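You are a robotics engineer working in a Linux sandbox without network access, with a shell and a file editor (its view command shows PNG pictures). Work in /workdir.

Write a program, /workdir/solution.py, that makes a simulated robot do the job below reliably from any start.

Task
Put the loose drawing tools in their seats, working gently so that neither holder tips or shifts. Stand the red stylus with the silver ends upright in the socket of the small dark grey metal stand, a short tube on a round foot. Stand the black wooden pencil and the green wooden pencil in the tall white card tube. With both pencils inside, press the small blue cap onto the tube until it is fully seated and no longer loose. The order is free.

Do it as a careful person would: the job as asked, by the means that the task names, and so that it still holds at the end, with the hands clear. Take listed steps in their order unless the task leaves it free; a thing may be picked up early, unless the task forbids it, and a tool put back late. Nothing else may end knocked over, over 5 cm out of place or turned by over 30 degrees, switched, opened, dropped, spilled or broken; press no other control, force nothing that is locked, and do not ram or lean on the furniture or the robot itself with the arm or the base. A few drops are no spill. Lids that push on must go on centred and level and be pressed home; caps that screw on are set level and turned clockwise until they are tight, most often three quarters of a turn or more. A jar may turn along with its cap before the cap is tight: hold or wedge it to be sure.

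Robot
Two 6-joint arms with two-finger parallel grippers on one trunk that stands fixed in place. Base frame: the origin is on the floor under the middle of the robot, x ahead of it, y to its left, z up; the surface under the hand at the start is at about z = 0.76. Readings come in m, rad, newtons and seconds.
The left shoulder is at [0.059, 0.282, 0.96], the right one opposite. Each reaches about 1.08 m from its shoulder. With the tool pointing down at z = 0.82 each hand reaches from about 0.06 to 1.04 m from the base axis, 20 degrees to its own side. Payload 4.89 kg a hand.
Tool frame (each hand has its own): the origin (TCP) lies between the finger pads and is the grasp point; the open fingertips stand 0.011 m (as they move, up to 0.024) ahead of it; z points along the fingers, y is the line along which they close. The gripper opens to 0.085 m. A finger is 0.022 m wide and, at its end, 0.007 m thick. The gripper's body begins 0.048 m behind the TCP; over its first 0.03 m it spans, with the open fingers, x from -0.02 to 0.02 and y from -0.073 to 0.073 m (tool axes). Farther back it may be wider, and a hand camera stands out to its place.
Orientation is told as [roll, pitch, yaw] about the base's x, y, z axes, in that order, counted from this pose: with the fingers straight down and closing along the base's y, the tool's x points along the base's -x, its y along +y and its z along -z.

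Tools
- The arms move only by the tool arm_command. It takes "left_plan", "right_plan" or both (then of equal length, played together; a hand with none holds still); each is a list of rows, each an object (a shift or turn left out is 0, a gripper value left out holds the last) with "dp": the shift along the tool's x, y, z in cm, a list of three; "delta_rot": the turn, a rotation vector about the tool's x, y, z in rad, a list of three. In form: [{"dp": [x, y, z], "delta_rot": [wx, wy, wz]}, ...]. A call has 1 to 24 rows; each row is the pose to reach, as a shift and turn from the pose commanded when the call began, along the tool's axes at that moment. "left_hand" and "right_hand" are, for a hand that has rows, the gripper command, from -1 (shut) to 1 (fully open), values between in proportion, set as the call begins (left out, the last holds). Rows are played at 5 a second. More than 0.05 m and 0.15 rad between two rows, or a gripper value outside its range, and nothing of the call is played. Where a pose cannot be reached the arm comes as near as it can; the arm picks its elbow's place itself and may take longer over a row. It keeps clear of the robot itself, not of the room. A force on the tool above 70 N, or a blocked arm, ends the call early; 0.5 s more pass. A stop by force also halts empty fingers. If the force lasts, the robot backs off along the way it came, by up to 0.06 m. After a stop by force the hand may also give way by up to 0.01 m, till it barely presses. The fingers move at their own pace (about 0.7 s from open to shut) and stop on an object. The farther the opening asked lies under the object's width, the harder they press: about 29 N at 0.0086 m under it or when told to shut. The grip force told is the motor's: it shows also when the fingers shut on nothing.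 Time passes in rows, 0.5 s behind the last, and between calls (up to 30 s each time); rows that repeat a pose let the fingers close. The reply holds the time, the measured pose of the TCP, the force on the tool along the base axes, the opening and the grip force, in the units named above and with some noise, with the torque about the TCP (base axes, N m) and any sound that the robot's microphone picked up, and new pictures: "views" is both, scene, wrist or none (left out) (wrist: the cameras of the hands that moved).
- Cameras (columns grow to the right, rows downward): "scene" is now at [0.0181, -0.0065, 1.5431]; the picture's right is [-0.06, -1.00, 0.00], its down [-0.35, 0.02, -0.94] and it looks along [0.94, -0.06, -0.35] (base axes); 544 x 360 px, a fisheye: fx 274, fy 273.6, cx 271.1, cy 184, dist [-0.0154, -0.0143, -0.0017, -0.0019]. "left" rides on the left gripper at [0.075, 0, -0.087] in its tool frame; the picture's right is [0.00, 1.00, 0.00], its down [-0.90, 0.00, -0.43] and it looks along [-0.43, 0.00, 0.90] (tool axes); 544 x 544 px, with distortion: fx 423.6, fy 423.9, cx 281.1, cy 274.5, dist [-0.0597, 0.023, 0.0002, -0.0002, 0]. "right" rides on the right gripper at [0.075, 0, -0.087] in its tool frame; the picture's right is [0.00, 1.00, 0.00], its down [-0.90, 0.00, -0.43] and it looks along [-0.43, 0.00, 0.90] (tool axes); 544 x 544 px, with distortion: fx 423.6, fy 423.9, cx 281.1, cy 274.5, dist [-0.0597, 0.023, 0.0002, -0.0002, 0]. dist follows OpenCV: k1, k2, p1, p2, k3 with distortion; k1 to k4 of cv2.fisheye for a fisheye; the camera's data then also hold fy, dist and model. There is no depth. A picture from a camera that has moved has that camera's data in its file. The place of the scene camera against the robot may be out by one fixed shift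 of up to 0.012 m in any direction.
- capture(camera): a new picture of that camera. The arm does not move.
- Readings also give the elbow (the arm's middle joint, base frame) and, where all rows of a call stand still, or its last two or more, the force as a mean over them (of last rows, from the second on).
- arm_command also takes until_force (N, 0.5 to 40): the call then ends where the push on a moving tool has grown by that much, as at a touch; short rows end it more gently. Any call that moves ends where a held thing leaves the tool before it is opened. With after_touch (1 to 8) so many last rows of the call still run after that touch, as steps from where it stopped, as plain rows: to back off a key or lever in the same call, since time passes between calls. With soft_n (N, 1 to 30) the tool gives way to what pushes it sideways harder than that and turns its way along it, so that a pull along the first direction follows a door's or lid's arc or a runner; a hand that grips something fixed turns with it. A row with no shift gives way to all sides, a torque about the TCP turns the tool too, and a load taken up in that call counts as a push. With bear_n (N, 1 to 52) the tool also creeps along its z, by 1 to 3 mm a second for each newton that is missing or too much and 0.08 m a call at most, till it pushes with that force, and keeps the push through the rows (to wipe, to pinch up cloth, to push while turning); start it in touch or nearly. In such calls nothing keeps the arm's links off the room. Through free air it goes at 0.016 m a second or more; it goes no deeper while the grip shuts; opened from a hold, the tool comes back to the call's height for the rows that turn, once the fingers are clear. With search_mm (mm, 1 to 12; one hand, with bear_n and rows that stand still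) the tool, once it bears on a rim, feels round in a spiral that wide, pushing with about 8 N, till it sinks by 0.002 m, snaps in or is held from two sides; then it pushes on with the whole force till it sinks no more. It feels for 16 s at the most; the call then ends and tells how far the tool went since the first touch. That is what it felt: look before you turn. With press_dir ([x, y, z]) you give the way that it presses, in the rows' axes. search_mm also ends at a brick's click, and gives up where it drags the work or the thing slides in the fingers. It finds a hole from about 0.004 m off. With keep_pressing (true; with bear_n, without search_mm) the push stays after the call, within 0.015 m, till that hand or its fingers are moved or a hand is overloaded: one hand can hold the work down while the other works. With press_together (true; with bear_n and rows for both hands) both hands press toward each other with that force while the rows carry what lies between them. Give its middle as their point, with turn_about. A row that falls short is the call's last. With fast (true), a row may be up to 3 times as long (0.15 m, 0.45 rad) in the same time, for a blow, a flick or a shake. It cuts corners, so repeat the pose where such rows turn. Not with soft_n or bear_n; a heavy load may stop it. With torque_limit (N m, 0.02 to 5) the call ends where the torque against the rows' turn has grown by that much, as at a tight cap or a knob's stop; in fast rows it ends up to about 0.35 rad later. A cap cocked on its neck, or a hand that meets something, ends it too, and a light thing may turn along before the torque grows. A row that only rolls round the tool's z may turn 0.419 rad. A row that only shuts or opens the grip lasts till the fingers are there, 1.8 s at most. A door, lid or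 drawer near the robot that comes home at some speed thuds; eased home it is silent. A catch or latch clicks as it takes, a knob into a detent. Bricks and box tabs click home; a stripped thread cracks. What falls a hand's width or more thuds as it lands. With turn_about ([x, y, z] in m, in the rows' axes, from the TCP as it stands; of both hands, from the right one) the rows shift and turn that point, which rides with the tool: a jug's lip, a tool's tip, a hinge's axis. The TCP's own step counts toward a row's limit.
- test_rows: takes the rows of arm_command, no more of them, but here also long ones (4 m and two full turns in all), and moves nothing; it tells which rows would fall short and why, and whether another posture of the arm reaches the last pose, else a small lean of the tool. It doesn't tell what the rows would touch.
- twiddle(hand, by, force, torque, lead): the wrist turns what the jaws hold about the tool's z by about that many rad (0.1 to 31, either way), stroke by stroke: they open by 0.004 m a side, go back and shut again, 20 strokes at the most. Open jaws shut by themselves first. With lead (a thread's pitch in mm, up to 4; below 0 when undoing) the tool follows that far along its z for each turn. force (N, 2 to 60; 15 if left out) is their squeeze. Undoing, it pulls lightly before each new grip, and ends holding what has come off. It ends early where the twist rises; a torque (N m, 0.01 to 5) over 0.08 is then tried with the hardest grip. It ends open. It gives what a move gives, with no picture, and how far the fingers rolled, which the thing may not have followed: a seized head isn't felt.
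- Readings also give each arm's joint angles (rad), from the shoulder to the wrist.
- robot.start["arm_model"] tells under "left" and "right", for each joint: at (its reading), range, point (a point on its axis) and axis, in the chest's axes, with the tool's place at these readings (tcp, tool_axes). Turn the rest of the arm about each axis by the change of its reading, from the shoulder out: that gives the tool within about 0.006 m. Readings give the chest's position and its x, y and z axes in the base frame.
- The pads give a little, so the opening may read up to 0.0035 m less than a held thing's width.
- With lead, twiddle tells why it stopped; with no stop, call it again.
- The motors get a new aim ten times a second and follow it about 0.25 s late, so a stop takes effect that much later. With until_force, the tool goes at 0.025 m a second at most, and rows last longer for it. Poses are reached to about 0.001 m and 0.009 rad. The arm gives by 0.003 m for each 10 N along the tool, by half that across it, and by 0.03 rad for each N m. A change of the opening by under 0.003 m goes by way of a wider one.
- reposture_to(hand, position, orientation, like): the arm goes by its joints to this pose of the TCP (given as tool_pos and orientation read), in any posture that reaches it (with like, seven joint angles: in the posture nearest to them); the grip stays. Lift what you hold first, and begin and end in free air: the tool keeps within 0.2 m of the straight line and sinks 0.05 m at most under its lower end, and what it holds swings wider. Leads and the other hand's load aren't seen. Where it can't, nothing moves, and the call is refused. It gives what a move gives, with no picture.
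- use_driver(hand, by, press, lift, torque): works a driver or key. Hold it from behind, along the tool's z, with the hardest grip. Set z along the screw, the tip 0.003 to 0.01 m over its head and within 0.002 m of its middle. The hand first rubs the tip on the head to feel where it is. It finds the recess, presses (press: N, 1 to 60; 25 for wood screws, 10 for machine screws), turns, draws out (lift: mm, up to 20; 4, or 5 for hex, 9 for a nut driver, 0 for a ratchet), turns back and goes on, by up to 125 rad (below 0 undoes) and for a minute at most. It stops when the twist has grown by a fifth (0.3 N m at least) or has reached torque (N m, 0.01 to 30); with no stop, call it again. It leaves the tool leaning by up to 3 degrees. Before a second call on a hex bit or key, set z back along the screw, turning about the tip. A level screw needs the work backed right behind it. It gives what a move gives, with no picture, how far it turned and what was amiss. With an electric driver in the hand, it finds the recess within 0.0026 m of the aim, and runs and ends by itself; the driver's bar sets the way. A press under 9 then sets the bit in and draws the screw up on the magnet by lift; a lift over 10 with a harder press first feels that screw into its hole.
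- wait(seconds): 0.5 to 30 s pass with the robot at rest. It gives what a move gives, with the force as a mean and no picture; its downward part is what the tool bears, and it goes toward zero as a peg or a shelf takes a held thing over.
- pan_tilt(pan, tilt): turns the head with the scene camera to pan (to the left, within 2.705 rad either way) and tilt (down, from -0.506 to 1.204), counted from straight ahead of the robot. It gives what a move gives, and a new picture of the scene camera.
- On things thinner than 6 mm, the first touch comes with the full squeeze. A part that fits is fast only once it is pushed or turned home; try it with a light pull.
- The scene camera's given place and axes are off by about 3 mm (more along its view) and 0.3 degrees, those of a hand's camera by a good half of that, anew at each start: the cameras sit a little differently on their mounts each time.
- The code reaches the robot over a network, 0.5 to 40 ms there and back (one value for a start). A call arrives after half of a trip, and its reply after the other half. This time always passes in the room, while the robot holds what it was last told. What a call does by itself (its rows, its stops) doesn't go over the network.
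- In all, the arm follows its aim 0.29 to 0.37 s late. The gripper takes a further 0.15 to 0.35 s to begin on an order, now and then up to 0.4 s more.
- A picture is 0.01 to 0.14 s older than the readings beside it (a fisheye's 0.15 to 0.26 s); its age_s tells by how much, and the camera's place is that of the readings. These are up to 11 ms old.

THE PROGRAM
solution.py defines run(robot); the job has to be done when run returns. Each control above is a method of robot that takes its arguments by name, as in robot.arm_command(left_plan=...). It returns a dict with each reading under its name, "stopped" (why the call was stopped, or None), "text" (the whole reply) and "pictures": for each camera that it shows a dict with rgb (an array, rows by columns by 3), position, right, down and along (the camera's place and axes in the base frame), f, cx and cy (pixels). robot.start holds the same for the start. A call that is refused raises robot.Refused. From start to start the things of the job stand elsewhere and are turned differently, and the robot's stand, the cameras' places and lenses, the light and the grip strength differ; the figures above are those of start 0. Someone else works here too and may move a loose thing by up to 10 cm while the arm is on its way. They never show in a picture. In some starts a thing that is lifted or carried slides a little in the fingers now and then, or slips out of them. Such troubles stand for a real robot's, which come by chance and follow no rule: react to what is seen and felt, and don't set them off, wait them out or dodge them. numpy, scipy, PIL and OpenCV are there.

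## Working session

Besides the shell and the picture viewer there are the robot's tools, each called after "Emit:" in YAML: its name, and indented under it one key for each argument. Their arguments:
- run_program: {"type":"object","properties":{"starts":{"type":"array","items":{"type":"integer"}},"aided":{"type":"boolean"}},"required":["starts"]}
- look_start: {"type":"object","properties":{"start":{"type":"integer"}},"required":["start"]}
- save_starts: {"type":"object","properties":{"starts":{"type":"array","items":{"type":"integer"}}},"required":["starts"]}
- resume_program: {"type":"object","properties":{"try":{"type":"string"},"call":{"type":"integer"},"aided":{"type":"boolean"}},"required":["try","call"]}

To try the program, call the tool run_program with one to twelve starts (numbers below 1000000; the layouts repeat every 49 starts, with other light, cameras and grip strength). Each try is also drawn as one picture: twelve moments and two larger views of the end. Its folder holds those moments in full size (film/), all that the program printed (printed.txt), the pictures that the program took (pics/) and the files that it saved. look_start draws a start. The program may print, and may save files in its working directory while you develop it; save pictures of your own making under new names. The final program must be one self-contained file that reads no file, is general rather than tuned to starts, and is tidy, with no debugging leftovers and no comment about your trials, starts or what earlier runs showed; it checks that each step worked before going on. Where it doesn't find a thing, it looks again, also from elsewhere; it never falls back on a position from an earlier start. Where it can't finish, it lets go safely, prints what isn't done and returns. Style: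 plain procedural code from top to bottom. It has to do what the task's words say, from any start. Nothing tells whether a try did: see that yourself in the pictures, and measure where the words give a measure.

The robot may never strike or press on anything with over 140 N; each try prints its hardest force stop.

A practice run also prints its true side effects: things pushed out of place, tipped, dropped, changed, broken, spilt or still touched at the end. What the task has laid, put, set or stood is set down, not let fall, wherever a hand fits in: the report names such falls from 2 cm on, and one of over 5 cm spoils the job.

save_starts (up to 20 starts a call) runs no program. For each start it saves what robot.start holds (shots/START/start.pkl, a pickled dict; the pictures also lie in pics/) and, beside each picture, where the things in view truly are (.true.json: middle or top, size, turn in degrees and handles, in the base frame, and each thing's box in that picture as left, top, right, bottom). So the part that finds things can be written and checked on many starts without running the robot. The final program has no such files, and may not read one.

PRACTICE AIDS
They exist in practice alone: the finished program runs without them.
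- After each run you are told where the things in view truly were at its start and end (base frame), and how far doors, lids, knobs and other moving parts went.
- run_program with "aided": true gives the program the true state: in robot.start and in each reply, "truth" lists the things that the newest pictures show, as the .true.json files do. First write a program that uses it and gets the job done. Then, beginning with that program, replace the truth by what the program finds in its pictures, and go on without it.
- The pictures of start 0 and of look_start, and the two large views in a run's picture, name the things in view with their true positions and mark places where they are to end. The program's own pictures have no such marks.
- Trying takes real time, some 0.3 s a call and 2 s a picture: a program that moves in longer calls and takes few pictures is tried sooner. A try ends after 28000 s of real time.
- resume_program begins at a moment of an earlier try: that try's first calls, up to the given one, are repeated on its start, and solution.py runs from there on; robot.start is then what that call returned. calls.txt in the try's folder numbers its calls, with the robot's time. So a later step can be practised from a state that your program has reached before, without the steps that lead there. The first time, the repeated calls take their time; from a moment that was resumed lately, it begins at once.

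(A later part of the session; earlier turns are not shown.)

```bash
cd /workdir/dev && cat p7_job.py
```

```text
# ---------------------------------------------------------------- handling

def holds(cell, hand, kind):
    return kind.widths[0] < opening_of(cell, hand) < kind.widths[1]


def check_hold(cell, name, hand):
    if not holds(cell, hand, KINDS[name]):
        raise Trouble(f"the fingers stand {1000 * opening_of(cell, hand):.1f} mm apart: they don't hold the {name}")


def pick(cell, name, grip):
    """Look at a thing once more from just above, feel for the table beside it, grasp it and lift it."""
    hand, kind = grip.hand, KINDS[name]
    cell.tried.append(grip.pose)
    travel(cell, hand, shifted(grip.pose, HOVER * UP), kind.opening)
    thing = find_again(take_view(cell, hand), cell.things[name])
    note(cell, name, None)
    if thing is None:
        raise Trouble(f"the {name} isn't where it was seen before")
    pose = placing(grip.load, grip.pose[1], thing.point, thing.axis)
    over = shifted(pose, 0.012 * UP)
    glide(cell, hand, over, 0.012)
    trim(cell, hand, over, finger_reach(0) * UP, [0.001, 0.001, 0.003])
    touch_table(cell, hand)
    if kind is CAP:
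        glide(cell, hand, shifted(cell.aim[hand], (pose[0] - pose_of(cell, hand)[0]) * UP), 0.003)
        trim(cell, hand, pose, finger_reach(0) * UP, [0.0015, 0.0015, 0.0006])
    set_fingers(cell, hand, 0)
    check_hold(cell, name, hand)
    grip.pose = pose_of(cell, hand)
    grip.load = between_pads(in_tool(grip.pose, thing))
    cell.load[hand], cell.grip = grip.load, grip
    glide(cell, hand, shifted(cell.aim[hand], HOVER * UP), 0.012)
    check_hold(cell, name, hand)


def touch_table(cell, hand):
    """Lower the fingertips gently to the table, and correct the arm's height by where they meet it."""
    under = shifted(cell.aim[hand], -(over_table(cell, hand) + 0.007) * UP)
    stopped = glide(cell, hand, under, 0.0012, until_force=TOUCH)
    error = -over_table(cell, hand)
    if not stopped or abs(error) > 0.0048:
        raise Trouble(f"the fingertips came to rest {-1000 * error:.0f} mm over the table")
    cell.mounts[hand] = cell.mounts[hand] + error * np.array([0, 0, 1, 0, 0, 0, 0, 0, 1])
    cell.aim[hand] = shifted(cell.aim[hand], error * UP)


def lay_down(cell, name, hand, pose):
    """Lower what a hand holds to the table, let go and rise."""
    travel(cell, hand, shifted(pose, HOVER * UP))
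    check_hold(cell, name, hand)
    if not glide(cell, hand, shifted(pose, 0.012 * UP), 0.005, until_force=TOUCH):
        glide(cell, hand, pose, 0.0015, until_force=TOUCH)
    cell.last_seen[name] = middle_of(carried(pose, cell.load[hand]))
    let_go(cell, hand, KINDS[name].opening, HOVER * UP)


def let_go(cell, hand, opening, away):
    cell.load[hand] = None
    set_fingers(cell, hand, opening)
    glide(cell, hand, shifted(cell.aim[hand], away), 0.012)


def fetch(cell, name):
    """Pick a thing up so that it can be seated, and return the hand. It is first laid down anew where no
    hand can do both, and turned over if it is the cap and the fingers find its plug on top."""
    upturned = False
    for _ in range(4):
        thing = seek(cell, name)
        seek(cell, thing.kind.holder)
        grip, pose = (plan_turning if upturned else plan_fetching)(cell, thing)
        pick(cell, name, grip)
        upturned = name == "cap" and not upturned and opening_of(cell, grip.hand) < FLANGE_WIDTH
        if pose is None and not upturned:
            return grip.hand
        lay_down(cell, name, grip.hand, pose or plan_putting_down(cell, grip.hand))
    raise Trouble(f"the {name} still lies so that no hand can seat it")


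def free_hands(cell):
    """After trouble: raise the hands, and lay down what one of them still holds."""
    for hand in SIDE:
        load = cell.load[hand]
        if load is not None and not holds(cell, hand, load.kind):
            cell.last_seen[load.kind.name] = middle_of(carried(pose_of(cell, hand), load))
            cell.load[hand] = load = None
        if clearance(cell, hand, joints_of(cell, hand), opening_of(cell, hand), load)[0] < 0.008:
            if load is None and cell.reply[hand + "_grip_force"] > TOUCH:
                set_fingers(cell, hand, min(opening_of(cell, hand) + 0.012, FULL_OPENING))
            glide(cell, hand, shifted(cell.aim[hand], 0.05 * UP), 0.012, until_force=2 * TOUCH)
        if load is not None:
            lay_down(cell, load.kind.name, hand, plan_putting_down(cell, hand))


def bring_over(cell, name, hand):
    """Carry a load to its holder. Returns the tool's axes there."""
    cost, poses = plan_seat(cell, name, hand, cell.load[hand])
    if poses is None:
        raise Trouble(f"the {hand} hand can't bring the {name} to its holder as it holds it")
    travel(cell, hand, poses[0])
    check_hold(cell, name, hand)
    return poses


def measure_rod(cell, name, hand):
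    """Measure a rod that hangs over its holder, and the holder, with both cameras. Where both show
    the holder's mouth, the other hand's view is shifted to agree on it."""
    kind, load, pose = KINDS[name], cell.load[hand], pose_of(cell, hand)
    target = carried(pose, load).point + kind.length / 4 * UP
    for view in looks(cell, target, 0.15 + 0.85 * kind.length, (55, 45, 65), [OTHER[hand]], pose[1][:, 1]):
        check_hold(cell, name, hand)
        own, holder = take_view(cell, hand), see_holder(cell, kind.holder, view)
        if holder is None:
            continue
        mouth = fit_mouth(own, holder)
        if mouth.score > 0.2:
            view.place = view.place + mouth.point - fit_mouth(view, holder).point
            note(cell, kind.holder, mouth)
        rod = fit_held_rod(own, view, pose, load)
        if rod.score > 0.25:
            cell.load[hand] = in_tool(pose, rod)
            return
    raise Trouble(f"no view from the side shows both the {name} and its holder")


def measure_cap(cell, hand):
    """Measure the cap that hangs over the tube, and the tube's mouth, in the hand's own view. Where
    that doesn't show the mouth, the other hand looks for the tube."""
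    view, pose, tube = take_view(cell, hand), pose_of(cell, hand), cell.things["tube"]
    cap, mouth = fit_held_cap(view, pose, cell.load[hand]), fit_mouth(view, tube)
    if cap.score < 0.22:
        raise Trouble("the cap doesn't show between the fingers")
    cell.load[hand] = in_tool(pose, cap)
    if mouth.score > 0.25:
        note(cell, "tube", mouth)
        return
    for side_view in looks(cell, tube.point - 0.03 * UP, 0.3, (55, 45, 65), [OTHER[hand]]):
        if see_holder(cell, "tube", side_view) is not None:
            park(cell, OTHER[hand])
            return
    raise Trouble("no view shows the tube")


def aim_in_tube(cell, tries):
    """Where in the tube's mouth a pencil is to go: beside the line that one inside may lean along."""
    if not cell.erasers:
        return np.zeros(3)
    return 0.008 * heading(bearing(cell.erasers[0]) + (1.85, -1.85, np.pi)[tries % 3])


def seat_rod(cell, name, hand):
    """Carry a rod to its holder, measure how it hangs, and lower it in."""
    kind = KINDS[name]
    bring_over(cell, name, hand)
    for tries in range(5):
        measure_rod(cell, name, hand)
        load, holder = cell.load[hand], cell.things[kind.holder]
        offset = aim_in_tube(cell, tries) if kind.holder == "tube" else np.zeros(3)
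        over, down = (shifted(pose, offset) for pose in seat_poses(load, holder, pose_of(cell, hand)[1]))
        drop = carried(down, load).point[2] - holder.point[2] + holder.kind.depth
        if drop > (0.008 if kind is STYLUS else 0.047):
            raise Trouble(f"the {name} has slid too far in the fingers")
        way = postures(hand, [cell.aim[hand], over, down])
        if way is None or pose_gap(over, cell.aim[hand]) > 0.03:
            bring_over(cell, name, hand)
            continue
        if arm_gap(cell, hand, way, kind.opening, load).min() < 0.03:
            park(cell, OTHER[hand])
        glide(cell, hand, over, 0.006)
        trim(cell, hand, over, load.point, [0.0008, 0.0008, 0.002])
        check_hold(cell, name, hand)
        start, cell.last_seen[name] = cell.aim[hand], holder.point
        glide(cell, hand, trimmed(cell, hand, over, down), 0.005, until_force=TOUCH)
        if pose_of(cell, hand)[0][2] < down[0][2] + 0.006 or not holds(cell, hand, kind):
            let_go(cell, hand, 0.026, -0.06 * down[1][:, 2] if kind is STYLUS else 0.06 * UP)
            return
        print(f"The {name} met something on its way in.")
        glide(cell, hand, start, 0.012)
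    raise Trouble(f"the {name} doesn't go into the {kind.holder}")


def seat_cap(cell, name, hand):
    """Carry the cap to the tube, measure how it is held, and set it into the tube's mouth."""
    nominal = cell.load[hand]
    for _ in range(5):
        poses = bring_over(cell, name, hand)
        measure_cap(cell, hand)
        rim = cell.things["tube"].point
        if angle_between(cell.load[hand].axis, nominal.axis) > np.radians(15):
            raise Trouble("the cap has turned too far in the fingers")
        if np.linalg.norm(rim - points_along(carried(poses[2], cell.load[hand]), 2)[1]) > 0.02:
            continue
        if insert_cap(cell, hand, rim, poses[2][1], unit((poses[2][0] - poses[0][0]) * [1, 1, 0])):
            return
        print("The cap met the tube's rim.")
    raise Trouble("the cap doesn't go into the tube's mouth")


def insert_cap(cell, hand, rim, axes, low):
    """Dip one edge of the cap's plug into the tube, draw it to the wall, level it and let go.
    Returns False, with the cap still held, if the edge didn't get in."""
    load = cell.load[hand]
    high, dipped, *steps = (cap_pose(load, axes, rim, low, *step) for step in CAP_WAY)
    glide(cell, hand, high, 0.008)
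    trim(cell, hand, high, load.point, 0.0008)
    check_hold(cell, "cap", hand)
    cell.last_seen["cap"] = rim
    if glide(cell, hand, trimmed(cell, hand, high, dipped), 0.002, until_force=TOUCH) and holds(cell, hand, CAP):
        glide(cell, hand, shifted(cell.aim[hand], 0.03 * UP), 0.004)
        return False
    trim(cell, hand, dipped, load.point, 0.0008)
    way = [cell.aim[hand]] + [trimmed(cell, hand, dipped, step) for step in steps]
    play(cell, hand, paced(way, 0.0014), until_force=PLUG_FORCE)
    let_go(cell, hand, CAP.opening, 0.03 * UP)
    return True


def press_cap(cell, offset, most):
    """Press on the cap with shut fingers, a millimetre at a time, until it snaps or the force is reached."""
    hand, pose = plan_press(cell, cell.things["tube"].point + [*offset, 0])
    over = shifted(pose, 0.016 * UP)
    travel(cell, hand, shifted(pose, 0.045 * UP), 0)
    set_fingers(cell, hand, 0)
    glide(cell, hand, over, 0.008)
    trim(cell, hand, over, finger_reach(0) * UP, 0.001)
    start = cell.aim[hand]
    glide(cell, hand, shifted(start, -0.02 * UP), 0.001, until_force=TOUCH)
    for _ in range(24):
        if cell.snapped or cell.reply[hand + "_force"][2] > most:
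            break
        play(cell, hand, [shifted(cell.aim[hand], -0.001 * UP)] * 2)
    glide(cell, hand, start, 0.003)
    glide(cell, hand, shifted(start, 0.04 * UP))


# ---------------------------------------------------------------- the job

def attempt(step, *arguments):
    """Do a step and return what it returns; after trouble, say what it was and return None."""
    try:
        return step(*arguments)
    except (Trouble, arguments[0].robot.Refused) as trouble:
        print(f"Trouble: {trouble}.")
        return None


def lies_in_holder(cell, name):
    """Whether a thing that isn't known to lie on the desk shows in its seat."""
    if name in cell.things:
        return False
    holder = seek(cell, KINDS[name].holder)
    if np.linalg.norm((cell.last_seen.get(name, holder.point) - holder.point)[:2]) > 0.06:
        return False
    return {"cap": cap_is_on, "stylus": stylus_stands}.get(name, pencil_is_in)(cell, name)


def put_in_place(cell, name):
    """Fetch a thing and seat it, and begin again after any trouble, until a look shows it seated."""
    for tries in range(ATTEMPTS + 1):
        attempt(free_hands, cell)
        if any(load is not None for load in cell.load.values()):
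            continue
        if attempt(lies_in_holder, cell, name):
            cell.seated.add(name)
            return
        hand = attempt(fetch, cell, name) if tries < ATTEMPTS else None
        if hand is not None:
            attempt(seat_cap if name == "cap" else seat_rod, cell, name, hand)


def press_home(cell):
    """Press on the cap that lies in the tube's mouth; it stays among the seated things only if it snaps in."""
    for offset, most in PRESSES:
        if cell.snapped:
            return
        attempt(press_cap, cell, offset, most)
        attempt(free_hands, cell)
        if not attempt(cap_is_on, cell, "cap"):
            cell.snapped = False
            break
    if not cell.snapped:
        cell.seated.remove("cap")


def withdraw(cell, hand):
    """Take a hand out of the way. What it couldn't lay down elsewhere is first lowered where it is."""
    if cell.load[hand] is not None:
        glide(cell, hand, shifted(cell.aim[hand], -over_table(cell, hand) * UP), 0.005, until_force=TOUCH)
        let_go(cell, hand, cell.load[hand].kind.opening, HOVER * UP)
    park(cell, hand)


def run(robot):
    cell = SimpleNamespace(
        robot=robot, reply=robot.start, load=dict.fromkeys(SIDE), grip=None, things={}, last_seen={}, seated=set(),
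        erasers=[], tried=[], snapped=False, surveys=0, mounts=dict.fromkeys(SIDE, np.zeros(9)),
        wood=dict.fromkeys(SIDE, 0), room=np.zeros((1, 1)), clutter_height=TUBE.length, desk_edge=DESK[0][0])
    cell.aim = {hand: pose_of(cell, hand) for hand in SIDE}
    attempt(survey, cell)
    for name in LOOSE * ROUNDS:
        if name not in cell.seated and (name != "cap" or cell.seated.issuperset(PENCILS)):
            put_in_place(cell, name)
            if name == "cap" and name in cell.seated:
                press_home(cell)
    for hand in SIDE:
        attempt(withdraw, cell, hand)
    left_over = [name for name in LOOSE if name not in cell.seated]
    print("Not seated: " + ", ".join(left_over) + "." if left_over else "All four things are seated.")
```

```bash
cd /workdir/dev && cat p6_plan.py
```

```text
# ---------------------------------------------------------------- planning

def effort(cell, hand, poses, opening, load, meets):
    """The cost of a straight move through these poses, the first of them in free air; infinite
    where the arm can't make it or would touch something."""
    q = postures(hand, poses)
    if q is None:
        return np.inf
    gap = min(clearance(cell, hand, q, opening, load, meets).min(), clearance(cell, hand, q[0], opening, load)[0] - 0.008)
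    return np.inf if gap < 0.003 else 3 * strain(q) + 100 * max(0.02 - gap, 0)


def rod_grasp(rod, from_tip, tilt, spin, yaw=0.0):
    spot = (rod.point - from_tip * rod.axis) * [1, 1, 0] + (TABLE + 0.0009) * UP
    return fingertips_at(spot, tool_axes(bearing(rod.axis) + yaw, np.radians(tilt), spin), 2 * rod.kind.radius)


def seating_grasps(thing):
    """Grasps (cost, pose) from which a thing can go into its holder. A pencil is taken by the eraser,
    so that it can be lowered deep into the tube; the cap by the flange, with its plug free."""
    if thing.kind is CAP:
        return [(cost, fingertips_at(thing.point - back * heading(azimuth) - depth * UP,
                                     tool_axes(azimuth, np.radians(tilt), spin), 2 * CAP.radius))
                for azimuth in circle(18) for cost, tilt, spin, back, depth in CAP_GRASPS]
    from_tip, tilt = (0.066, 45) if thing.kind is STYLUS else (0.167, 0)
    return [(10 * abs(yaw), rod_grasp(thing, from_tip, tilt, np.pi, yaw)) for yaw in (0, 0.13, -0.13)]


def carrying_grasps(rod):
    """Grasps (cost, pose) anywhere along a rod, only good for moving it on the table."""
    return [(abs(tilt) / 30 + 4 * abs(share - 0.5) + 4 * abs(yaw), rod_grasp(rod, share * rod.kind.length, tilt, spin, yaw))
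            for share, tilt, spin, yaw in product((0.52, 0.33, 0.68, 0.17, 0.9), (0, 20, -20, 40, -40, 55, -55),
                                                  (0, np.pi), (0, 0.45, -0.45))]


def grips(cell, name, thing, grasps):
    """Those of these grasps that a hand can make, the best first; one that was tried before counts as worse."""
    found = []
    for hand, (cost, pose) in product(SIDE, grasps):
        cost += effort(cell, hand, [shifted(pose, HOVER * UP), pose], thing.kind.opening, None, [name])
        if cost < np.inf:
            cost += 1.5 * sum(pose_gap(pose, earlier) < 0.02 for earlier in cell.tried)
            found.append(SimpleNamespace(hand=hand, pose=pose, load=in_tool(pose, thing), cost=cost))
    return sorted(found, key=lambda grip: grip.cost)


def between_pads(load):
    """A load as the closing pads leave it: in the plane between them."""
    return make_thing(load.kind, load.point * [1, 0, 1], unit(load.axis * [1, 0, 1]))


def cap_pose(load, axes, rim, low, aside, height, tilt):
    """The tool pose with the cap dipped toward a direction and the middle of its underside so far
    that way from the middle of the tube's rim and so high over it, or as low as the fingertips allow."""
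    axes = turn(np.radians(tilt) * np.cross(UP, low)) @ turn_between(axes @ load.axis, UP) @ axes
    pose = rim + aside * low + height * UP - axes @ points_along(load, 2)[1], axes
    return shifted(pose, max(rim[2] + 0.0005 - fingertip_height(pose, 2 * CAP.radius), 0) * UP)


def seat_poses(load, holder, axes):
    """The tool's poses, near these axes, over a holder and down in it."""
    if load.kind is CAP:
        axes = turn_between(axes @ load.axis, UP) @ axes
        low = unit(axes[:, 0] * [1, 1, 0]) * (-1 if axes[2, 0] > 0.17 else 1)
        return [cap_pose(load, axes, holder.point, low, *step) for step in ((-0.025, 0.05, 0), (0, 0.004, 25), (0, 0, 0))]
    over = placing(load, axes, holder.point + (0.018 if load.kind is STYLUS else 0.03) * UP, -UP)
    pads = np.array([(x, 0, z) for x in (PAD_HALF_WIDTH, -PAD_HALF_WIDTH) for z in (finger_reach(0), -0.012)])
    pad_room = (over[0] + pads @ over[1].T)[:, 2].min() - holder.point[2] - 0.002
    tip_room = carried(over, load).point[2] - holder.point[2] + holder.kind.depth + 0.003
    return [over, shifted(over, -min(pad_room, tip_room) * UP)]


def plan_seat(cell, name, hand, load):
    """The best way to bring a load to its holder: (cost, poses). A rod is best turned so that the
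    other hand can see it from the side."""
    holder, upright = cell.things[load.kind.holder], UP if load.kind is CAP else -UP
    level = turn_between(TOOL_DOWN @ load.axis, upright) @ TOOL_DOWN
    sight = unit((holder.point - arm_base(OTHER[hand])) * [1, 1, 0])
    best = np.inf, None
    for azimuth in circle(24):
        poses = seat_poses(load, holder, turn(azimuth * UP) @ level)
        cost = effort(cell, hand, poses, 2 * load.kind.radius + 0.01, load, [name, load.kind.holder])
        if cost < np.inf:
            cost += 0.3 * np.linalg.norm(solve_arm(hand, poses[0])[3:] - [1.8, 1.57, 0])
            cost += 0 if load.kind is CAP else 1.5 * (1 - abs(poses[0][1][:, 1] @ sight))
            best = min(best, (cost, poses), key=lambda option: option[0])
    return best


def plan_press(cell, spot):
    """A hand and its pose with an edge of the shut fingertips at a spot in the tube's mouth."""
    best = np.inf, None, None
    for hand, azimuth, tilt, spin in product(SIDE, circle(12), np.radians([30, 42]), (0, np.pi)):
        pose = fingertips_at(spot, tool_axes(azimuth, tilt, spin), 0)
        cost = effort(cell, hand, [shifted(pose, HOVER * UP), pose], 0, None, ["tube"])
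        if cost < np.inf:
            cost += 4 * tilt + 0.3 * np.linalg.norm(solve_arm(hand, pose) - joints_of(cell, hand))
            best = min(best, (cost, hand, pose), key=lambda option: option[0])
    if best[0] == np.inf:
        raise Trouble("no hand can press on the cap")
    return best[1:]


def direct_grip(cell, name, thing, costs):
    """The best grip by which one hand can both take a thing from this pose and seat it, or None.
    The cost of seating is kept in `costs` for each hand and way of holding."""
    options = grips(cell, name, thing, seating_grasps(thing))
    for grip in options:
        load = between_pads(grip.load)
        way = grip.hand, round(load.axis[0], 1)
        if way not in costs:
            costs[way] = plan_seat(cell, name, grip.hand, load)[0]
        grip.cost += costs[way]
    return min((grip for grip in options if grip.cost < np.inf), key=lambda grip: grip.cost, default=None)


def free_places(cell, name):
    """Poses in which a thing could lie on the desk, the roomiest first."""
    kind, places = KINDS[name], []
    others = [thing for other, thing in cell.things.items() if other != name]
    area = (cell.desk_edge + 0.06, -0.45), (0.92, 0.5)
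    for middle in level_grid(area, TABLE + kind.radius, 0.05).reshape(-1, 3):
        if kind is CAP:
            things = [make_thing(kind, middle * [1, 1, 0] + (TABLE + kind.length) * UP, UP)]
        else:
            things = [make_thing(kind, middle + kind.length / 2 * heading(a), heading(a)) for a in circle(8)]
        for thing in things:
            points = points_along(thing, 5)
            room = np.min([distance_to_clutter(cell, points), points[:, 0] - cell.desk_edge]
                          + [distance_to(other, points) - 0.04 * (other.kind is TUBE) for other in others])
            if room > 0.035:
                places.append((np.linalg.norm(middle[:2] - [0.7, 0]) - 4 * min(room, 0.09), thing))
    return [thing for _, thing in sorted(places, key=lambda place: place[0])]


def laying_pose(cell, hand, axes, load, place):
    """The cost and the tool pose of laying a load at a place, from these axes turned about the vertical."""
    swings = circle(8) if place.kind is CAP else [bearing(place.axis) - bearing(axes @ load.axis)]
    poses = [placing(load, turn(swing * UP) @ axes, place.point, place.axis) for swing in swings]
    costs = [effort(cell, hand, [shifted(pose, HOVER * UP), pose], load.kind.opening, load, [load.kind.name])
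             for pose in poses]
    return min(costs), poses[np.argmin(costs)]


def plan_putting_down(cell, hand):
    """A tool pose that lays what a hand holds on a free part of the desk, or else back where it came from."""
    load = cell.load[hand]
    for limit, place in product((1, np.inf), free_places(cell, load.kind.name)):
        cost, pose = laying_pose(cell, hand, cell.grip.pose[1], load, place)
        if cost < limit and route(cell, hand, solve_arm(hand, shifted(pose, HOVER * UP)), load.kind.opening) is not None:
            return pose
    return cell.grip.pose


def plan_turning(cell, cap):
    """A flat grip on an upturned cap, and a tool pose that leans the other way and holds the cap just
    over the table, so far round that it tips onto its plug."""
    spot = cap.point - 0.008 * UP
    grasps = [(0, fingertips_at(spot + 0.003 * heading(azimuth), tool_axes(azimuth, np.radians(60), np.pi),
                                2 * CAP.radius)) for azimuth in circle(18)]
    leaning = [tool_axes(azimuth, np.radians(54)) for azimuth in circle(12)]
    for place, grip in product(free_places(cell, "cap")[:20], grips(cell, "cap", cap, grasps)[:4]):
        poses = [(place.point + 0.024 * UP - axes @ middle_of(grip.load), axes) for axes in leaning]
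        costs = [effort(cell, grip.hand, [shifted(pose, HOVER * UP), pose], CAP.opening, grip.load, ["cap"])
                 for pose in poses]
        if min(costs) < np.inf:
            return grip, poses[np.argmin(costs)]
    raise Trouble("no hand can turn the cap over")


def plan_laying(cell, name, options, costs):
    """One of these grips and a tool pose that lays the thing where it can be taken for seating."""
    found = []
    for place in free_places(cell, name):
        onward = direct_grip(cell, name, place, costs)
        for grip in options if onward else []:
            cost, pose = laying_pose(cell, grip.hand, grip.pose[1], grip.load, place)
            if cost < np.inf:
                found.append((cost + grip.cost + onward.cost + 0.02 * len(found), grip, pose))
                break
        if len(found) == 12:
            break
    return min(found, key=lambda option: option[0])[1:] if found else (None, None)


def plan_fetching(cell, thing):
    """A grip on a thing and, unless it can go straight to its holder so, a tool pose that lays it down
    anew. Where there is none, the desk's other things are taken to be low."""
    name, costs = thing.kind.name, {}
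    for cell.clutter_height in (CLUTTER_HEIGHT, 0.015):
        grip = direct_grip(cell, name, thing, costs)
        if grip is not None:
            return grip, None
        grasps = seating_grasps(thing) if thing.kind is CAP else carrying_grasps(thing)
        grip, pose = plan_laying(cell, name, grips(cell, name, thing, grasps)[:6], costs)
        if grip is not None:
            return grip, pose
        costs.clear()
    note(cell, name, None)
    raise Trouble(f"no hand can take the {name} from where it lies")
```

```bash
cd /workdir/dev && cat p1b_kinds.py p2_motion.py p5_look.py
```

```text
# ---------------------------------------------------------------- what the things look like

# Paints: weights on the log of red, green and blue, scaled so that a part differs from the wood by
# about 1, and the value under which differences don't count.
PAINTS = {"dark": ((0, -1.7, 0), -9), "light": ((0, 1.7, 0), -9), "grey": ((-2.2, 1.8, 0.4), -9),
          "green": ((-1.7, 2.3, -0.6), 0.25), "red": ((2, -2.7, 0.7), -9), "pink": ((4.5, -6.1, 1.6), 0),
          "cool": ((-0.5, 0, 0.5), -9), "blue": ((-2, 0, 2), 2.3)}


# Probes: a paint, a weight, points of an edge and the way out of the paint there. Their frame is
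# (across the line of sight, toward the camera, back along the thing's axis); lengths come in mm.
def sides(paint, weight, radius, start, end, count):
    """The outline of a stretch of a cylinder."""
    return paint, weight, np.linspace((radius, 0, start), (radius, 0, end), count) / 1000, np.array([1, 0, 0])


def border(paint, weight, radius, depth, way):
    """Where a paint ends along a rod, on the way backward (1) or toward the tip (-1)."""
    return paint, weight, (np.array([[0.15, 1, 0], [0.5, 0.85, 0]]) * radius + depth * UP) / 1000, way * UP


def arc(paint, weight, radius, depth, start, end, count):
    """A piece of a circle round the axis, between angles counted from the side nearest the camera."""
    outward = np.array([heading(np.radians(90 - angle)) for angle in np.linspace(start, end, count)])
    return paint, weight, (radius * outward + depth * UP) / 1000, outward


# Kinds: marks tell a thing from others. A rod is placed exactly by its flanks and ends, and its body is
# its painted stretch. A round thing is placed by its edges, a holder's first two being at its mouth; its
# outline is (radius, depth under its top) of cylinders that cover it. The fingers come at a thing with an
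# opening and hold it between two widths.
def pencil_kind(name, body_paint, body_marks):
    return SimpleNamespace(
        name=name, shape="rod", length=0.172, radius=0.004, body=(0.015, 0.149), holder="tube",
        opening=0.028, widths=(0.0045, 0.0105),
        marks=[*body_marks, border(body_paint, 0.1, 3.7, 149, 1), border(body_paint, 0.1, 3.3, 15, -1),
               sides("grey", 0.1, 3.7, 152, 160, 2), sides("pink", 0.1, 3.5, 165, 169, 2),
               border("pink", 0.1, 3.5, 162.5, -1), border("cool", 0.1, 0, 172, 1)],
        flanks=[sides("any", 0.7, 3.7, 18, 146, 33)],
        ends=[border(body_paint, 0.15, 3.7, 149, 1), border(body_paint, 0.15, 3.3, 15, -1),
              border("pink", 0.4, 3.5, 162.5, -1), border("pink", 0.4, 3, 171.5, 1)])


BLACK_PENCIL = pencil_kind("black pencil", "dark", [sides("grey", 0.35, 3.7, 20, 144, 12),
                                                    sides("dark", 0.15, 3.7, 20, 144, 6),
                                                    sides("green", -0.45, 3.7, 20, 144, 6)])
GREEN_PENCIL = pencil_kind("green pencil", "green", [sides("green", 0.5, 3.7, 20, 144, 12)])
STYLUS = SimpleNamespace(
    name="stylus", shape="rod", length=0.121, radius=0.0045, body=(0.014, 0.087), holder="stand",
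    opening=0.028, widths=(0.0055, 0.0115),
    marks=[sides("red", 0.45, 4.5, 18, 76, 8), sides("grey", 0.2, 4.5, 92, 118, 4), border("red", 0.15, 4.5, 14, -1),
           border("red", 0.15, 4.5, 87, 1), border("grey", 0.05, 0, 121, 1)],
    flanks=[sides("red", 0.35, 4.5, 16, 84, 18), sides("any", 0.25, 4.5, 16, 118, 26)],
    ends=[border("red", 0.2, 4.4, 14, -1), border("red", 0.2, 4.5, 87, 1)])
CAP = SimpleNamespace(
    name="cap", shape="round", length=0.01, radius=0.01725, outline=[(0.018, 0)], holder="tube",
    opening=0.046, widths=(0.027, 0.037),
    marks=[arc("blue", 1.0, 16.8, 2, 10, 170, 7)],
    edges=[arc("sharp", 0.35, 17.1, 0.1, 92, 178, 14), arc("sharp", 0.35, 15.8, 9.8, 2, 70, 12),
           arc("sharp", 0.3, 14, 0, 92, 178, 12)])
TUBE = SimpleNamespace(
    name="tube", shape="round", length=0.2, radius=0.0185, outline=[(0.02, -0.004)], depth=0.196,
    marks=[sides("grey", 0.7, 18.5, 10, 190, 7), arc("grey", 0.15, 18.5, 199, 10, 60, 2),
           arc("grey", 0.15, 18.5, 0, 120, 170, 2)],
    edges=[arc("dark", 0.35, 16.5, 0, 10, 170, 12), arc("light", 0.35, 18.5, 0, 10, 170, 12),
           sides("grey", 0.3, 18.5, 10, 190, 10)])
STAND = SimpleNamespace(
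    name="stand", shape="round", length=0.05, radius=0.024, outline=[(0.025, 0.038), (0.012, 0)], depth=0.042,
    marks=[arc("grey", 0.45, 24, 46, 20, 110, 4), sides("dark", 0.3, 10.5, 6, 24, 2),
           arc("dark", 0.25, 7, 0, 90, 160, 2)],
    edges=[arc("dark", 0.55, 6.5, 0, 10, 170, 9), sides("dark", 0.15, 10, 4, 20, 4),
           arc("grey", 0.3, 24, 46, 10, 120, 8)])
KINDS = {kind.name: kind for kind in (TUBE, STAND, BLACK_PENCIL, GREEN_PENCIL, CAP, STYLUS)}
PENCILS = ("black pencil", "green pencil")
LOOSE = (*PENCILS, "cap", "stylus")


# ---------------------------------------------------------------- keeping clear

def hand_balls(opening, load):
    """Balls (x, y, z, radius) in the tool frame that cover the hand: first twelve for its load, if
    there is one, then twelve for the finger pads."""
    half, reach = opening / 2, finger_reach(opening)
    balls = [] if load is None else [(*point, load.kind.radius) for point in points_along(load, 12)]
    balls += [(x, side * (half + 0.004), reach - back, 0.007)
              for side in (1, -1) for x in (0.006, -0.006) for back in (0.006, 0.018, 0.03)]
    for side in (1, -1):
        balls += [(0, side * (half + 0.013), reach - 0.046, 0.018),
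                  (0, side * (0.03 + half / 2), reach - 0.064, 0.019),
                  (0, side * (0.046 + half / 5), -0.06, 0.02), (0, side * 0.022, -0.078, 0.026)]
    balls += [(0.082, 0, -0.1, 0.024), (0.052, 0, -0.116, 0.012), (-0.044, 0, -0.094, 0.024),
              (-0.044, 0, -0.11, 0.022)]
    balls += [(0, 0, z, 0.045) for z in (-0.12, -0.15, -0.18, -0.21, -0.24, -0.265)]
    return np.array(balls)


def arm_balls(hand, q, opening, load=None):
    """Centres (one row per posture) and radii of balls that cover a whole arm, hand first."""
    arm, balls = arm_frames(hand, q), hand_balls(opening, load)
    centres, radii = [arm.tcp[:, None] + np.einsum("nij,kj->nki", arm.axes, balls[:, :3])], [balls[:, 3]]
    aside = WRIST_OFFSET * arm.inward
    for start, end, radius, count in ((arm.knuckle, arm.wrist + aside - 0.02 * arm.link, 0.045, 4),
                                      (arm.wrist + aside, arm.wrist, 0.058, 4), (arm.wrist, arm.wrist, 0.08, 1),
                                      (arm.wrist, arm.elbow, 0.055, 10), (arm.elbow, arm.elbow + aside, 0.07, 3),
                                      (arm.elbow + aside, arm_base(hand) + aside, 0.063, 8)):
        centres.append(start[:, None] + np.linspace(0, 1, count)[:, None] * (end - start)[:, None])
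        radii.append(np.full(count, radius))
    return np.concatenate(centres, 1), np.concatenate(radii)


def distance_to(thing, points):
    """How far points are from a thing and from what is under it."""
    if thing.kind.shape == "rod":
        posts = np.array([(x, y, 0.006, z + 0.005) for x, y, z in points_along(thing, 14)])
    else:
        posts = np.array([(*thing.point[:2], radius, thing.point[2] - depth) for radius, depth in thing.kind.outline])
    x, y, z = np.moveaxis(points[..., None], -2, 0)
    across = np.maximum(np.hypot(x - posts[:, 0], y - posts[:, 1]) - posts[:, 2], 0)
    return np.hypot(across, np.maximum(z - posts[:, 3], 0)).min(-1)


def distance_to_clutter(cell, points):
    """How far points are from the desk's other things, which count as all of one height."""
    index = np.clip(np.round((points[..., :2] - DESK[0]) / 0.001).astype(int), 0, np.array(cell.room.shape) - 1)
    across = cell.room[index[..., 0], index[..., 1]] + np.maximum(DESK[0][0] - points[..., 0], 0)
    return np.hypot(across, np.maximum(points[..., 2] - TABLE - cell.clutter_height, 0))


def clearance(cell, hand, q, opening, load=None, meets=()):
    """For each of these postures, the smallest gap between an arm and its surroundings. Where the
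    pads and their load are to meet named things, their gaps to those and to the desk don't count."""
    centres, radii = arm_balls(hand, q, opening, load)
    working = 0 if not meets else 12 if load is None else 24
    gaps = np.minimum(distance_to_clutter(cell, centres), centres[..., 2] - TABLE)
    gaps[:, :working] = np.inf
    for name, thing in cell.things.items():
        first = working if name in meets else 0
        gaps[:, first:] = np.minimum(gaps[:, first:], distance_to(thing, centres[:, first:]))
    return (np.minimum(gaps, CEILING - centres[..., 2]) - radii).min(1)


def arm_gap(cell, hand, q, opening, load=None):
    """For each of these postures, the smallest gap between an arm and the other arm as it stands."""
    other = OTHER[hand]
    centres, radii = arm_balls(hand, q, opening, load)
    (fixed,), fixed_radii = arm_balls(other, joints_of(cell, other), opening_of(cell, other), cell.load[other])
    squares = (centres ** 2).sum(-1)[..., None] + (fixed ** 2).sum(-1) - 2 * centres @ fixed.T
    return (np.sqrt(np.maximum(squares, 0)) - radii[:, None] - fixed_radii).min((1, 2))


def detours(hand, q):
    """Postures by which an arm may leave or reach this one: the same, raised, or drawn in."""
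    arm, rise, fold = arm_frames(hand, q), np.array([0, -1, 0, -1, 0, 0]), np.array([0, -1, 1, 0, 0, 0])
    above = [solve_arm(hand, (arm.tcp[0] + height * UP, arm.axes[0])) for height in (0.12, 0.24)]
    swung = [q + a * rise + b * fold for a, b in ((0, 0), (0.15, 0), (0.3, 0), (0.5, 0), (0.2, 0.3), (0.15, 0.6))]
    return np.clip(swung + [posture for posture in above if posture is not None], JOINT_LOW - 0.03, JOINT_HIGH + 0.03)


def route(cell, hand, goal, opening):
    """The best of a fan of ways through joint space: short, well clear of everything and with any
    load over the desk. None if none of them is clear."""
    start, load = joints_of(cell, hand), cell.load[hand]
    ways = [np.array([start, out, back, goal]) for out, back in product(detours(hand, start), detours(hand, goal))]
    lengths = [np.linalg.norm(np.diff(way, axis=0), axis=1).sum() for way in ways]
    best, best_cost = None, np.inf
    for index in np.argsort(lengths):
        way, length = ways[index], lengths[index]
        if length >= best_cost:
            break
        q = np.vstack([np.linspace(a, b, int(np.abs(b - a).max() / 0.04) + 2) for a, b in zip(way, way[1:])])
        gaps = np.minimum(clearance(cell, hand, q, opening, load), arm_gap(cell, hand, q, opening, load) - 0.02)
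        risk = np.maximum(1 - gaps / 0.1, 0) ** 2
        if load is not None:
            arm = arm_frames(hand, q)
            risk += np.clip((cell.desk_edge + 0.05 - (arm.tcp + arm.axes @ middle_of(load))[:, 0]) / 0.3, 0, 0.3)
        cost = length + 12 * risk[1:] @ np.linalg.norm(np.diff(q, axis=0), axis=1)
        if gaps.min() > min(0.006, gaps[0] - 0.002) and cost < best_cost:
            best, best_cost = q, cost
    return best


# ---------------------------------------------------------------- moving

def play(cell, hand, poses, opening=None, **limits):
    """Command these poses as rows. Returns why the motion was stopped, or None."""
    if opening is not None:
        limits[hand + "_hand"] = 2 * opening / FULL_OPENING - 1
    for first in range(0, len(poses), 24):
        part, (place, axes) = poses[first:first + 24], cell.aim[hand]
        rows = [{"dp": (100 * axes.T @ (p - place)).tolist(),
                 "delta_rot": Rotation.from_matrix(axes.T @ r).as_rotvec().tolist()} for p, r in part]
        cell.reply = cell.robot.arm_command(**{hand + "_plan": rows}, **limits)
        cell.snapped |= "snap" in str(cell.reply.get("heard"))
        now = pose_of(cell, hand)
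        if "now the measured one" in str(cell.reply["stopped"]):
            cell.aim = {each: pose_of(cell, each) for each in SIDE}
            return cell.reply["stopped"]
        if cell.reply["stopped"]:
            way = [cell.aim[hand]] + part
            way = way[:1] + [pose for a, b in zip(way, way[1:]) for pose in straight(a, b, 0.0005, 0.005)]
            cell.aim[hand] = min(way, key=lambda pose: pose_gap(pose, now))
            return cell.reply["stopped"]
        cell.aim[hand] = part[-1]
        if pose_gap(part[-1], now) > 0.025:
            return "the arm fell short"
    return None


def paced(poses, step):
    """Rows picked from a finely spaced way: at most a step apart, and easing out at the end."""
    places, axes = np.array([pose[0] for pose in poses]), np.array([pose[1] for pose in poses])
    turns = Rotation.from_matrix(axes[:-1].transpose(0, 2, 1) @ axes[1:]).as_rotvec()
    effort = np.maximum(np.linalg.norm(np.diff(places, axis=0), axis=1) / step,
                        np.linalg.norm(turns, axis=1) / min(20 * step, 0.13))
    progress = np.concatenate([[0], np.cumsum(effort + 1e-9)])
    tail = [0, 0.03, 0.12, 0.35, 0.8] if step > 0.002 else [0]
    rows = []
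    for left in np.concatenate([tail, np.arange(tail[-1] + 0.9, progress[-1])])[::-1]:
        if left < progress[-1]:
            at = np.interp(progress[-1] - left, progress, np.arange(len(poses)))
            i = min(int(at), len(poses) - 2)
            rows.append((places[i] + (at - i) * (places[i + 1] - places[i]), axes[i] @ turn((at - i) * turns[i])))
    return rows


def glide(cell, hand, goal, step=0.025, **limits):
    """Move the tool in a straight line. Returns why it was stopped, or None."""
    return play(cell, hand, paced([cell.aim[hand]] + straight(cell.aim[hand], goal, 0.02), step), **limits)


def travel(cell, hand, goal, opening=None, may_ask=True):
    """Move the tool to a pose by a clear way; the other arm makes room if it must."""
    posture, width = solve_arm(hand, goal), max(opening or 0, opening_of(cell, hand))
    if posture is None:
        raise Trouble(f"the {hand} arm can't reach where it is to go")
    if may_ask and cell.load[OTHER[hand]] is None:
        way = np.linspace(joints_of(cell, hand), posture, 20)
        if arm_gap(cell, hand, way, width, cell.load[hand]).min() < 0.08:
            park(cell, OTHER[hand])
    way = route(cell, hand, posture, width)
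    if way is None:
        raise NoWay(f"there is no clear way for the {hand} arm")
    arm = arm_frames(hand, way)
    stopped = play(cell, hand, paced([cell.aim[hand]] + list(zip(arm.tcp, arm.axes))[1:], 0.04), opening)
    if stopped:
        raise Trouble(f"the {hand} arm was stopped on its way ({stopped.partition(';')[0]})")
    if pose_gap(goal, pose_of(cell, hand)) > 0.006:
        play(cell, hand, [goal] * 2)
        cell.aim[hand] = pose_of(cell, hand)
        glide(cell, hand, goal)


def park(cell, hand):
    rest = np.array([0.42, 0.7 * SIDE[hand], 1.2]), tool_axes(0.6 * SIDE[hand], 0)
    if pose_gap(cell.aim[hand], rest) > 0.01:
        travel(cell, hand, rest, may_ask=False)


def set_fingers(cell, hand, opening):
    """Move the fingers and wait until they stand still."""
    play(cell, hand, [cell.aim[hand]] * 5, opening)
    for _ in range(3):
        before = opening_of(cell, hand)
        play(cell, hand, [cell.aim[hand]])
        if abs(opening_of(cell, hand) - before) < 0.0008:
            break


def open_fully(cell, hand):
    if opening_of(cell, hand) < FULL_OPENING - 0.003:
        set_fingers(cell, hand, FULL_OPENING)


def trim(cell, hand, pose, point, tolerance):
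    """Nudge the tool until a point that rides on it reads where it would be at this pose."""
    for _ in range(5):
        place, axes = pose_of(cell, hand)
        error = pose[0] + pose[1] @ point - place - axes @ point
        if np.all(np.abs(error) <= tolerance):
            return
        play(cell, hand, [shifted(cell.aim[hand], np.clip(0.8 * error, -0.004, 0.004))])


def trimmed(cell, hand, before, after):
    """The aim that takes the tool from where it now is, as if that were one pose, to another."""
    place, axes = cell.aim[hand]
    return after[0] + place - before[0], after[1] @ before[1].T @ axes


# ---------------------------------------------------------------- looking

def take_view(cell, hand):
    picture = cell.robot.capture(camera=hand)["pictures"][hand]
    return make_view(picture, hand, opening_of(cell, hand), cell.mounts[hand], cell.wood[hand])


def viewpoints(cell, target, distance, leans, hands, along):
    """Places for a camera, as (hand, pose), the handiest first: at this distance rather than farther
    off, with the earlier leans rather than the later, and looking along a line if one is given."""
    options = []
    for hand, azimuth, (rank, lean), spin, dip, farther in product(hands, circle(18), enumerate(leans), (0, np.pi),
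                                                                   (0.1, 0.35), (0, 0.06, 0.12, 0.2)):
        askew = 0 if along is None else abs(np.cross(heading(azimuth), along)[2])
        pose = camera_pose(target, distance + farther, azimuth, lean, spin, dip if along is None else dip - 0.2)
        q = solve_arm(hand, pose) if askew < 0.9 else None
        if q is not None:
            way = np.linalg.norm(q - joints_of(cell, hand))
            cost = 0.3 * way + 3 * strain(q) + 0.7 * rank + 4 * askew ** 2 + dip + 15 * farther
            options.append((cost, hand, pose, q))
    for _, hand, pose, q in sorted(options, key=lambda option: option[0]):
        if clearance(cell, hand, q, FULL_OPENING)[0] > 0.02:
            if cell.load[OTHER[hand]] is None or arm_gap(cell, hand, q, FULL_OPENING)[0] > 0.06:
                yield hand, pose


def looks(cell, target, distance, leans, hands=tuple(SIDE), along=None):
    """Views of a target from up to three different places, each taken when it is asked for."""
    used, barred = [], 0
    for hand, pose in viewpoints(cell, target, distance, np.radians(leans), hands, along):
        camera = pose[0] + pose[1] @ CAMERA_PLACE
        if len(used) == 3 or barred == 20:
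            return
        if any(np.linalg.norm(camera - earlier) < 0.15 * distance for earlier in used):
            continue
        try:
            travel(cell, hand, pose, FULL_OPENING)
        except NoWay:
            barred += 1
            continue
        used.append(camera)
        open_fully(cell, hand)
        yield take_view(cell, hand)


def survey_poses(hand, count):
    """A hand's poses for a survey. Each later one looks from other sides where the arm can."""
    side, swing = SIDE[hand], (0, 30, -30)[count % 3]
    for x, y, distance, azimuth, lean, spin in SURVEY:
        poses = [camera_pose((x, side * y, TABLE), distance, *np.radians([side * angle, lean + more, side * spin]))
                 for angle, more in ((azimuth + swing, abs(swing) / 3), (azimuth, 0))]
        yield poses[solve_arm(hand, poses[0]) is None]


def survey(cell):
    """Look over the whole desk with both hands. The first survey also calibrates the cameras."""
    views = []
    for hand in SIDE:
        park(cell, OTHER[hand])
        open_fully(cell, hand)
        for pose in survey_poses(hand, cell.surveys):
            travel(cell, hand, pose)
            views.append(take_view(cell, hand))
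    if cell.surveys == 0:
        cell.wood = {hand: np.median([wood_colour(view) for view in views if view.hand == hand], 0) for hand in SIDE}
        for view in views:
            view.colours -= cell.wood[view.hand]
        cell.mounts = calibrate(views)
        cell.aim = {hand: shifted(cell.aim[hand], cell.mounts[hand][6:]) for hand in SIDE}
    cell.surveys += 1
    for name in ("tube", "stand"):
        holder = find(views, KINDS[name], DESK, least=0.29)
        if holder is not None:
            note(cell, name, holder)
            for view, (radius, depth) in product(views, holder.kind.outline):
                ring = holder.point + (radius + 0.002) * np.array([heading(angle) for angle in circle(12)])
                blank(view, np.vstack([ring - depth * UP, ring - holder.kind.length * UP]))
    desk = mosaic(views)
    for name in LOOSE:
        if name not in cell.seated:
            note(cell, name, find([desk], KINDS[name], DESK))
    map_desk(cell, desk)


def note(cell, name, thing):
    """Keep where a thing is, or with None that its place isn't known."""
    cell.things.pop(name, None)
    if thing is not None:
        cell.things[name], cell.last_seen[name] = thing, middle_of(thing)


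def map_desk(cell, desk):
    """From a mosaic: the desk's near edge, and for each spot the distance to anything else on it."""
    colours = blurred(desk.colours, 2.5)
    bare = np.uint8(np.isfinite(desk.colours[..., 0]) & (paint(colours, "grey") < 0.45) & (colours[..., 0] > -0.45))
    edge = np.argmax(bare.mean(1) > 0.8)
    bare[:edge + 10] = 1
    for thing in cell.things.values():
        ends = np.round(pixels(desk, points_along(thing, 2))).astype(int).tolist()
        cv2.line(bare, *ends, 1, 110 if thing.kind is TUBE else round(2000 * thing.kind.radius) + 24)
    _, labels, stats, _ = cv2.connectedComponentsWithStats(1 - bare)
    bare[stats[labels, cv2.CC_STAT_AREA] < 350] = 1
    cell.room = 0.001 * cv2.distanceTransform(bare, cv2.DIST_L2, 5)
    cell.desk_edge, cell.clutter_height = DESK[0][0] + 0.001 * edge, CLUTTER_HEIGHT


def seek(cell, name):
    """Make sure that a thing's place is known: look where it was last, then over the whole desk."""
    if name not in cell.things and name in cell.last_seen:
        spot = cell.last_seen[name] * [1, 1, 0] + TABLE * UP
        for view, _ in zip(looks(cell, spot, 0.42, (20, 35, 50)), range(2)):
            note(cell, name, find([view], KINDS[name], around(spot, 0.25), least=0.55))
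            if name in cell.things:
                break
    if name not in cell.things:
        survey(cell)
    if name not in cell.things:
        cell.last_seen.pop(name, None)
        raise Trouble(f"the {name} is nowhere to be seen on the desk")
    return cell.things[name]


def see_holder(cell, name, view):
    """Find a holder in a close view. Returns it, or None if the view doesn't show it."""
    holder = cell.things[name]
    seen = find([view], holder.kind, around(holder.point, 0.13), least=0.3)
    if seen is not None:
        note(cell, name, seen)
    return seen


def pencil_is_in(cell, name):
    """Whether a look into the tube shows one eraser more than those of the other pencils in it."""
    wanted = 1 + sum(other in cell.seated for other in PENCILS if other != name)
    tube = seek(cell, "tube")
    for view in looks(cell, tube.point, 0.17, (0, 6, 12, 18, 24)):
        rim = fit_mouth(view, tube)
        if rim.score > 0.2:
            cell.erasers = find_erasers(view, rim)
            if len(cell.erasers) >= wanted:
                return True
    return False


def cap_is_on(cell, name):
    """Whether a look shows the cap on the tube. If so, its middle is taken for that of the tube."""
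    tube = seek(cell, "tube")
    for view in looks(cell, tube.point, 0.17, (6, 14, 22, 30)):
        cap = search([view], CAP.marks, make_thing(CAP, tube.point + 0.005 * UP, UP), np.eye(6)[:2] * 0.001, [15, 15], 0.002)
        if cap.score > 0.45:
            cap = polish([view], CAP.marks, cap, np.eye(3)[:2], [], 0.0007)
            note(cell, "tube", make_thing(TUBE, cap.point - 0.005 * UP, UP))
            return True
    return False


def stylus_stands(cell, name):
    """Whether a look shows the stylus upright and down in the stand's socket."""
    stand = seek(cell, "stand")
    for view in looks(cell, stand.point + 0.02 * UP, 0.26, (55, 45, 65)):
        stylus = make_thing(STYLUS, stand.point - STAND.depth * UP, -UP)
        aside, still = unit(np.cross(UP, stand.point - view.place)), np.zeros(3)
        moves = [(0.001 * aside, still), (still, 0.012 * aside), (0.001 * UP, still)]
        stylus = search([view], STYLUS.flanks + STYLUS.ends, stylus, moves, [4, 14, 14], 0.001)
        if stylus.score > 0.3 and stylus.point[2] < stand.point[2] - STAND.depth + 0.008:
            note(cell, name, stylus)
            return True
    return False
```

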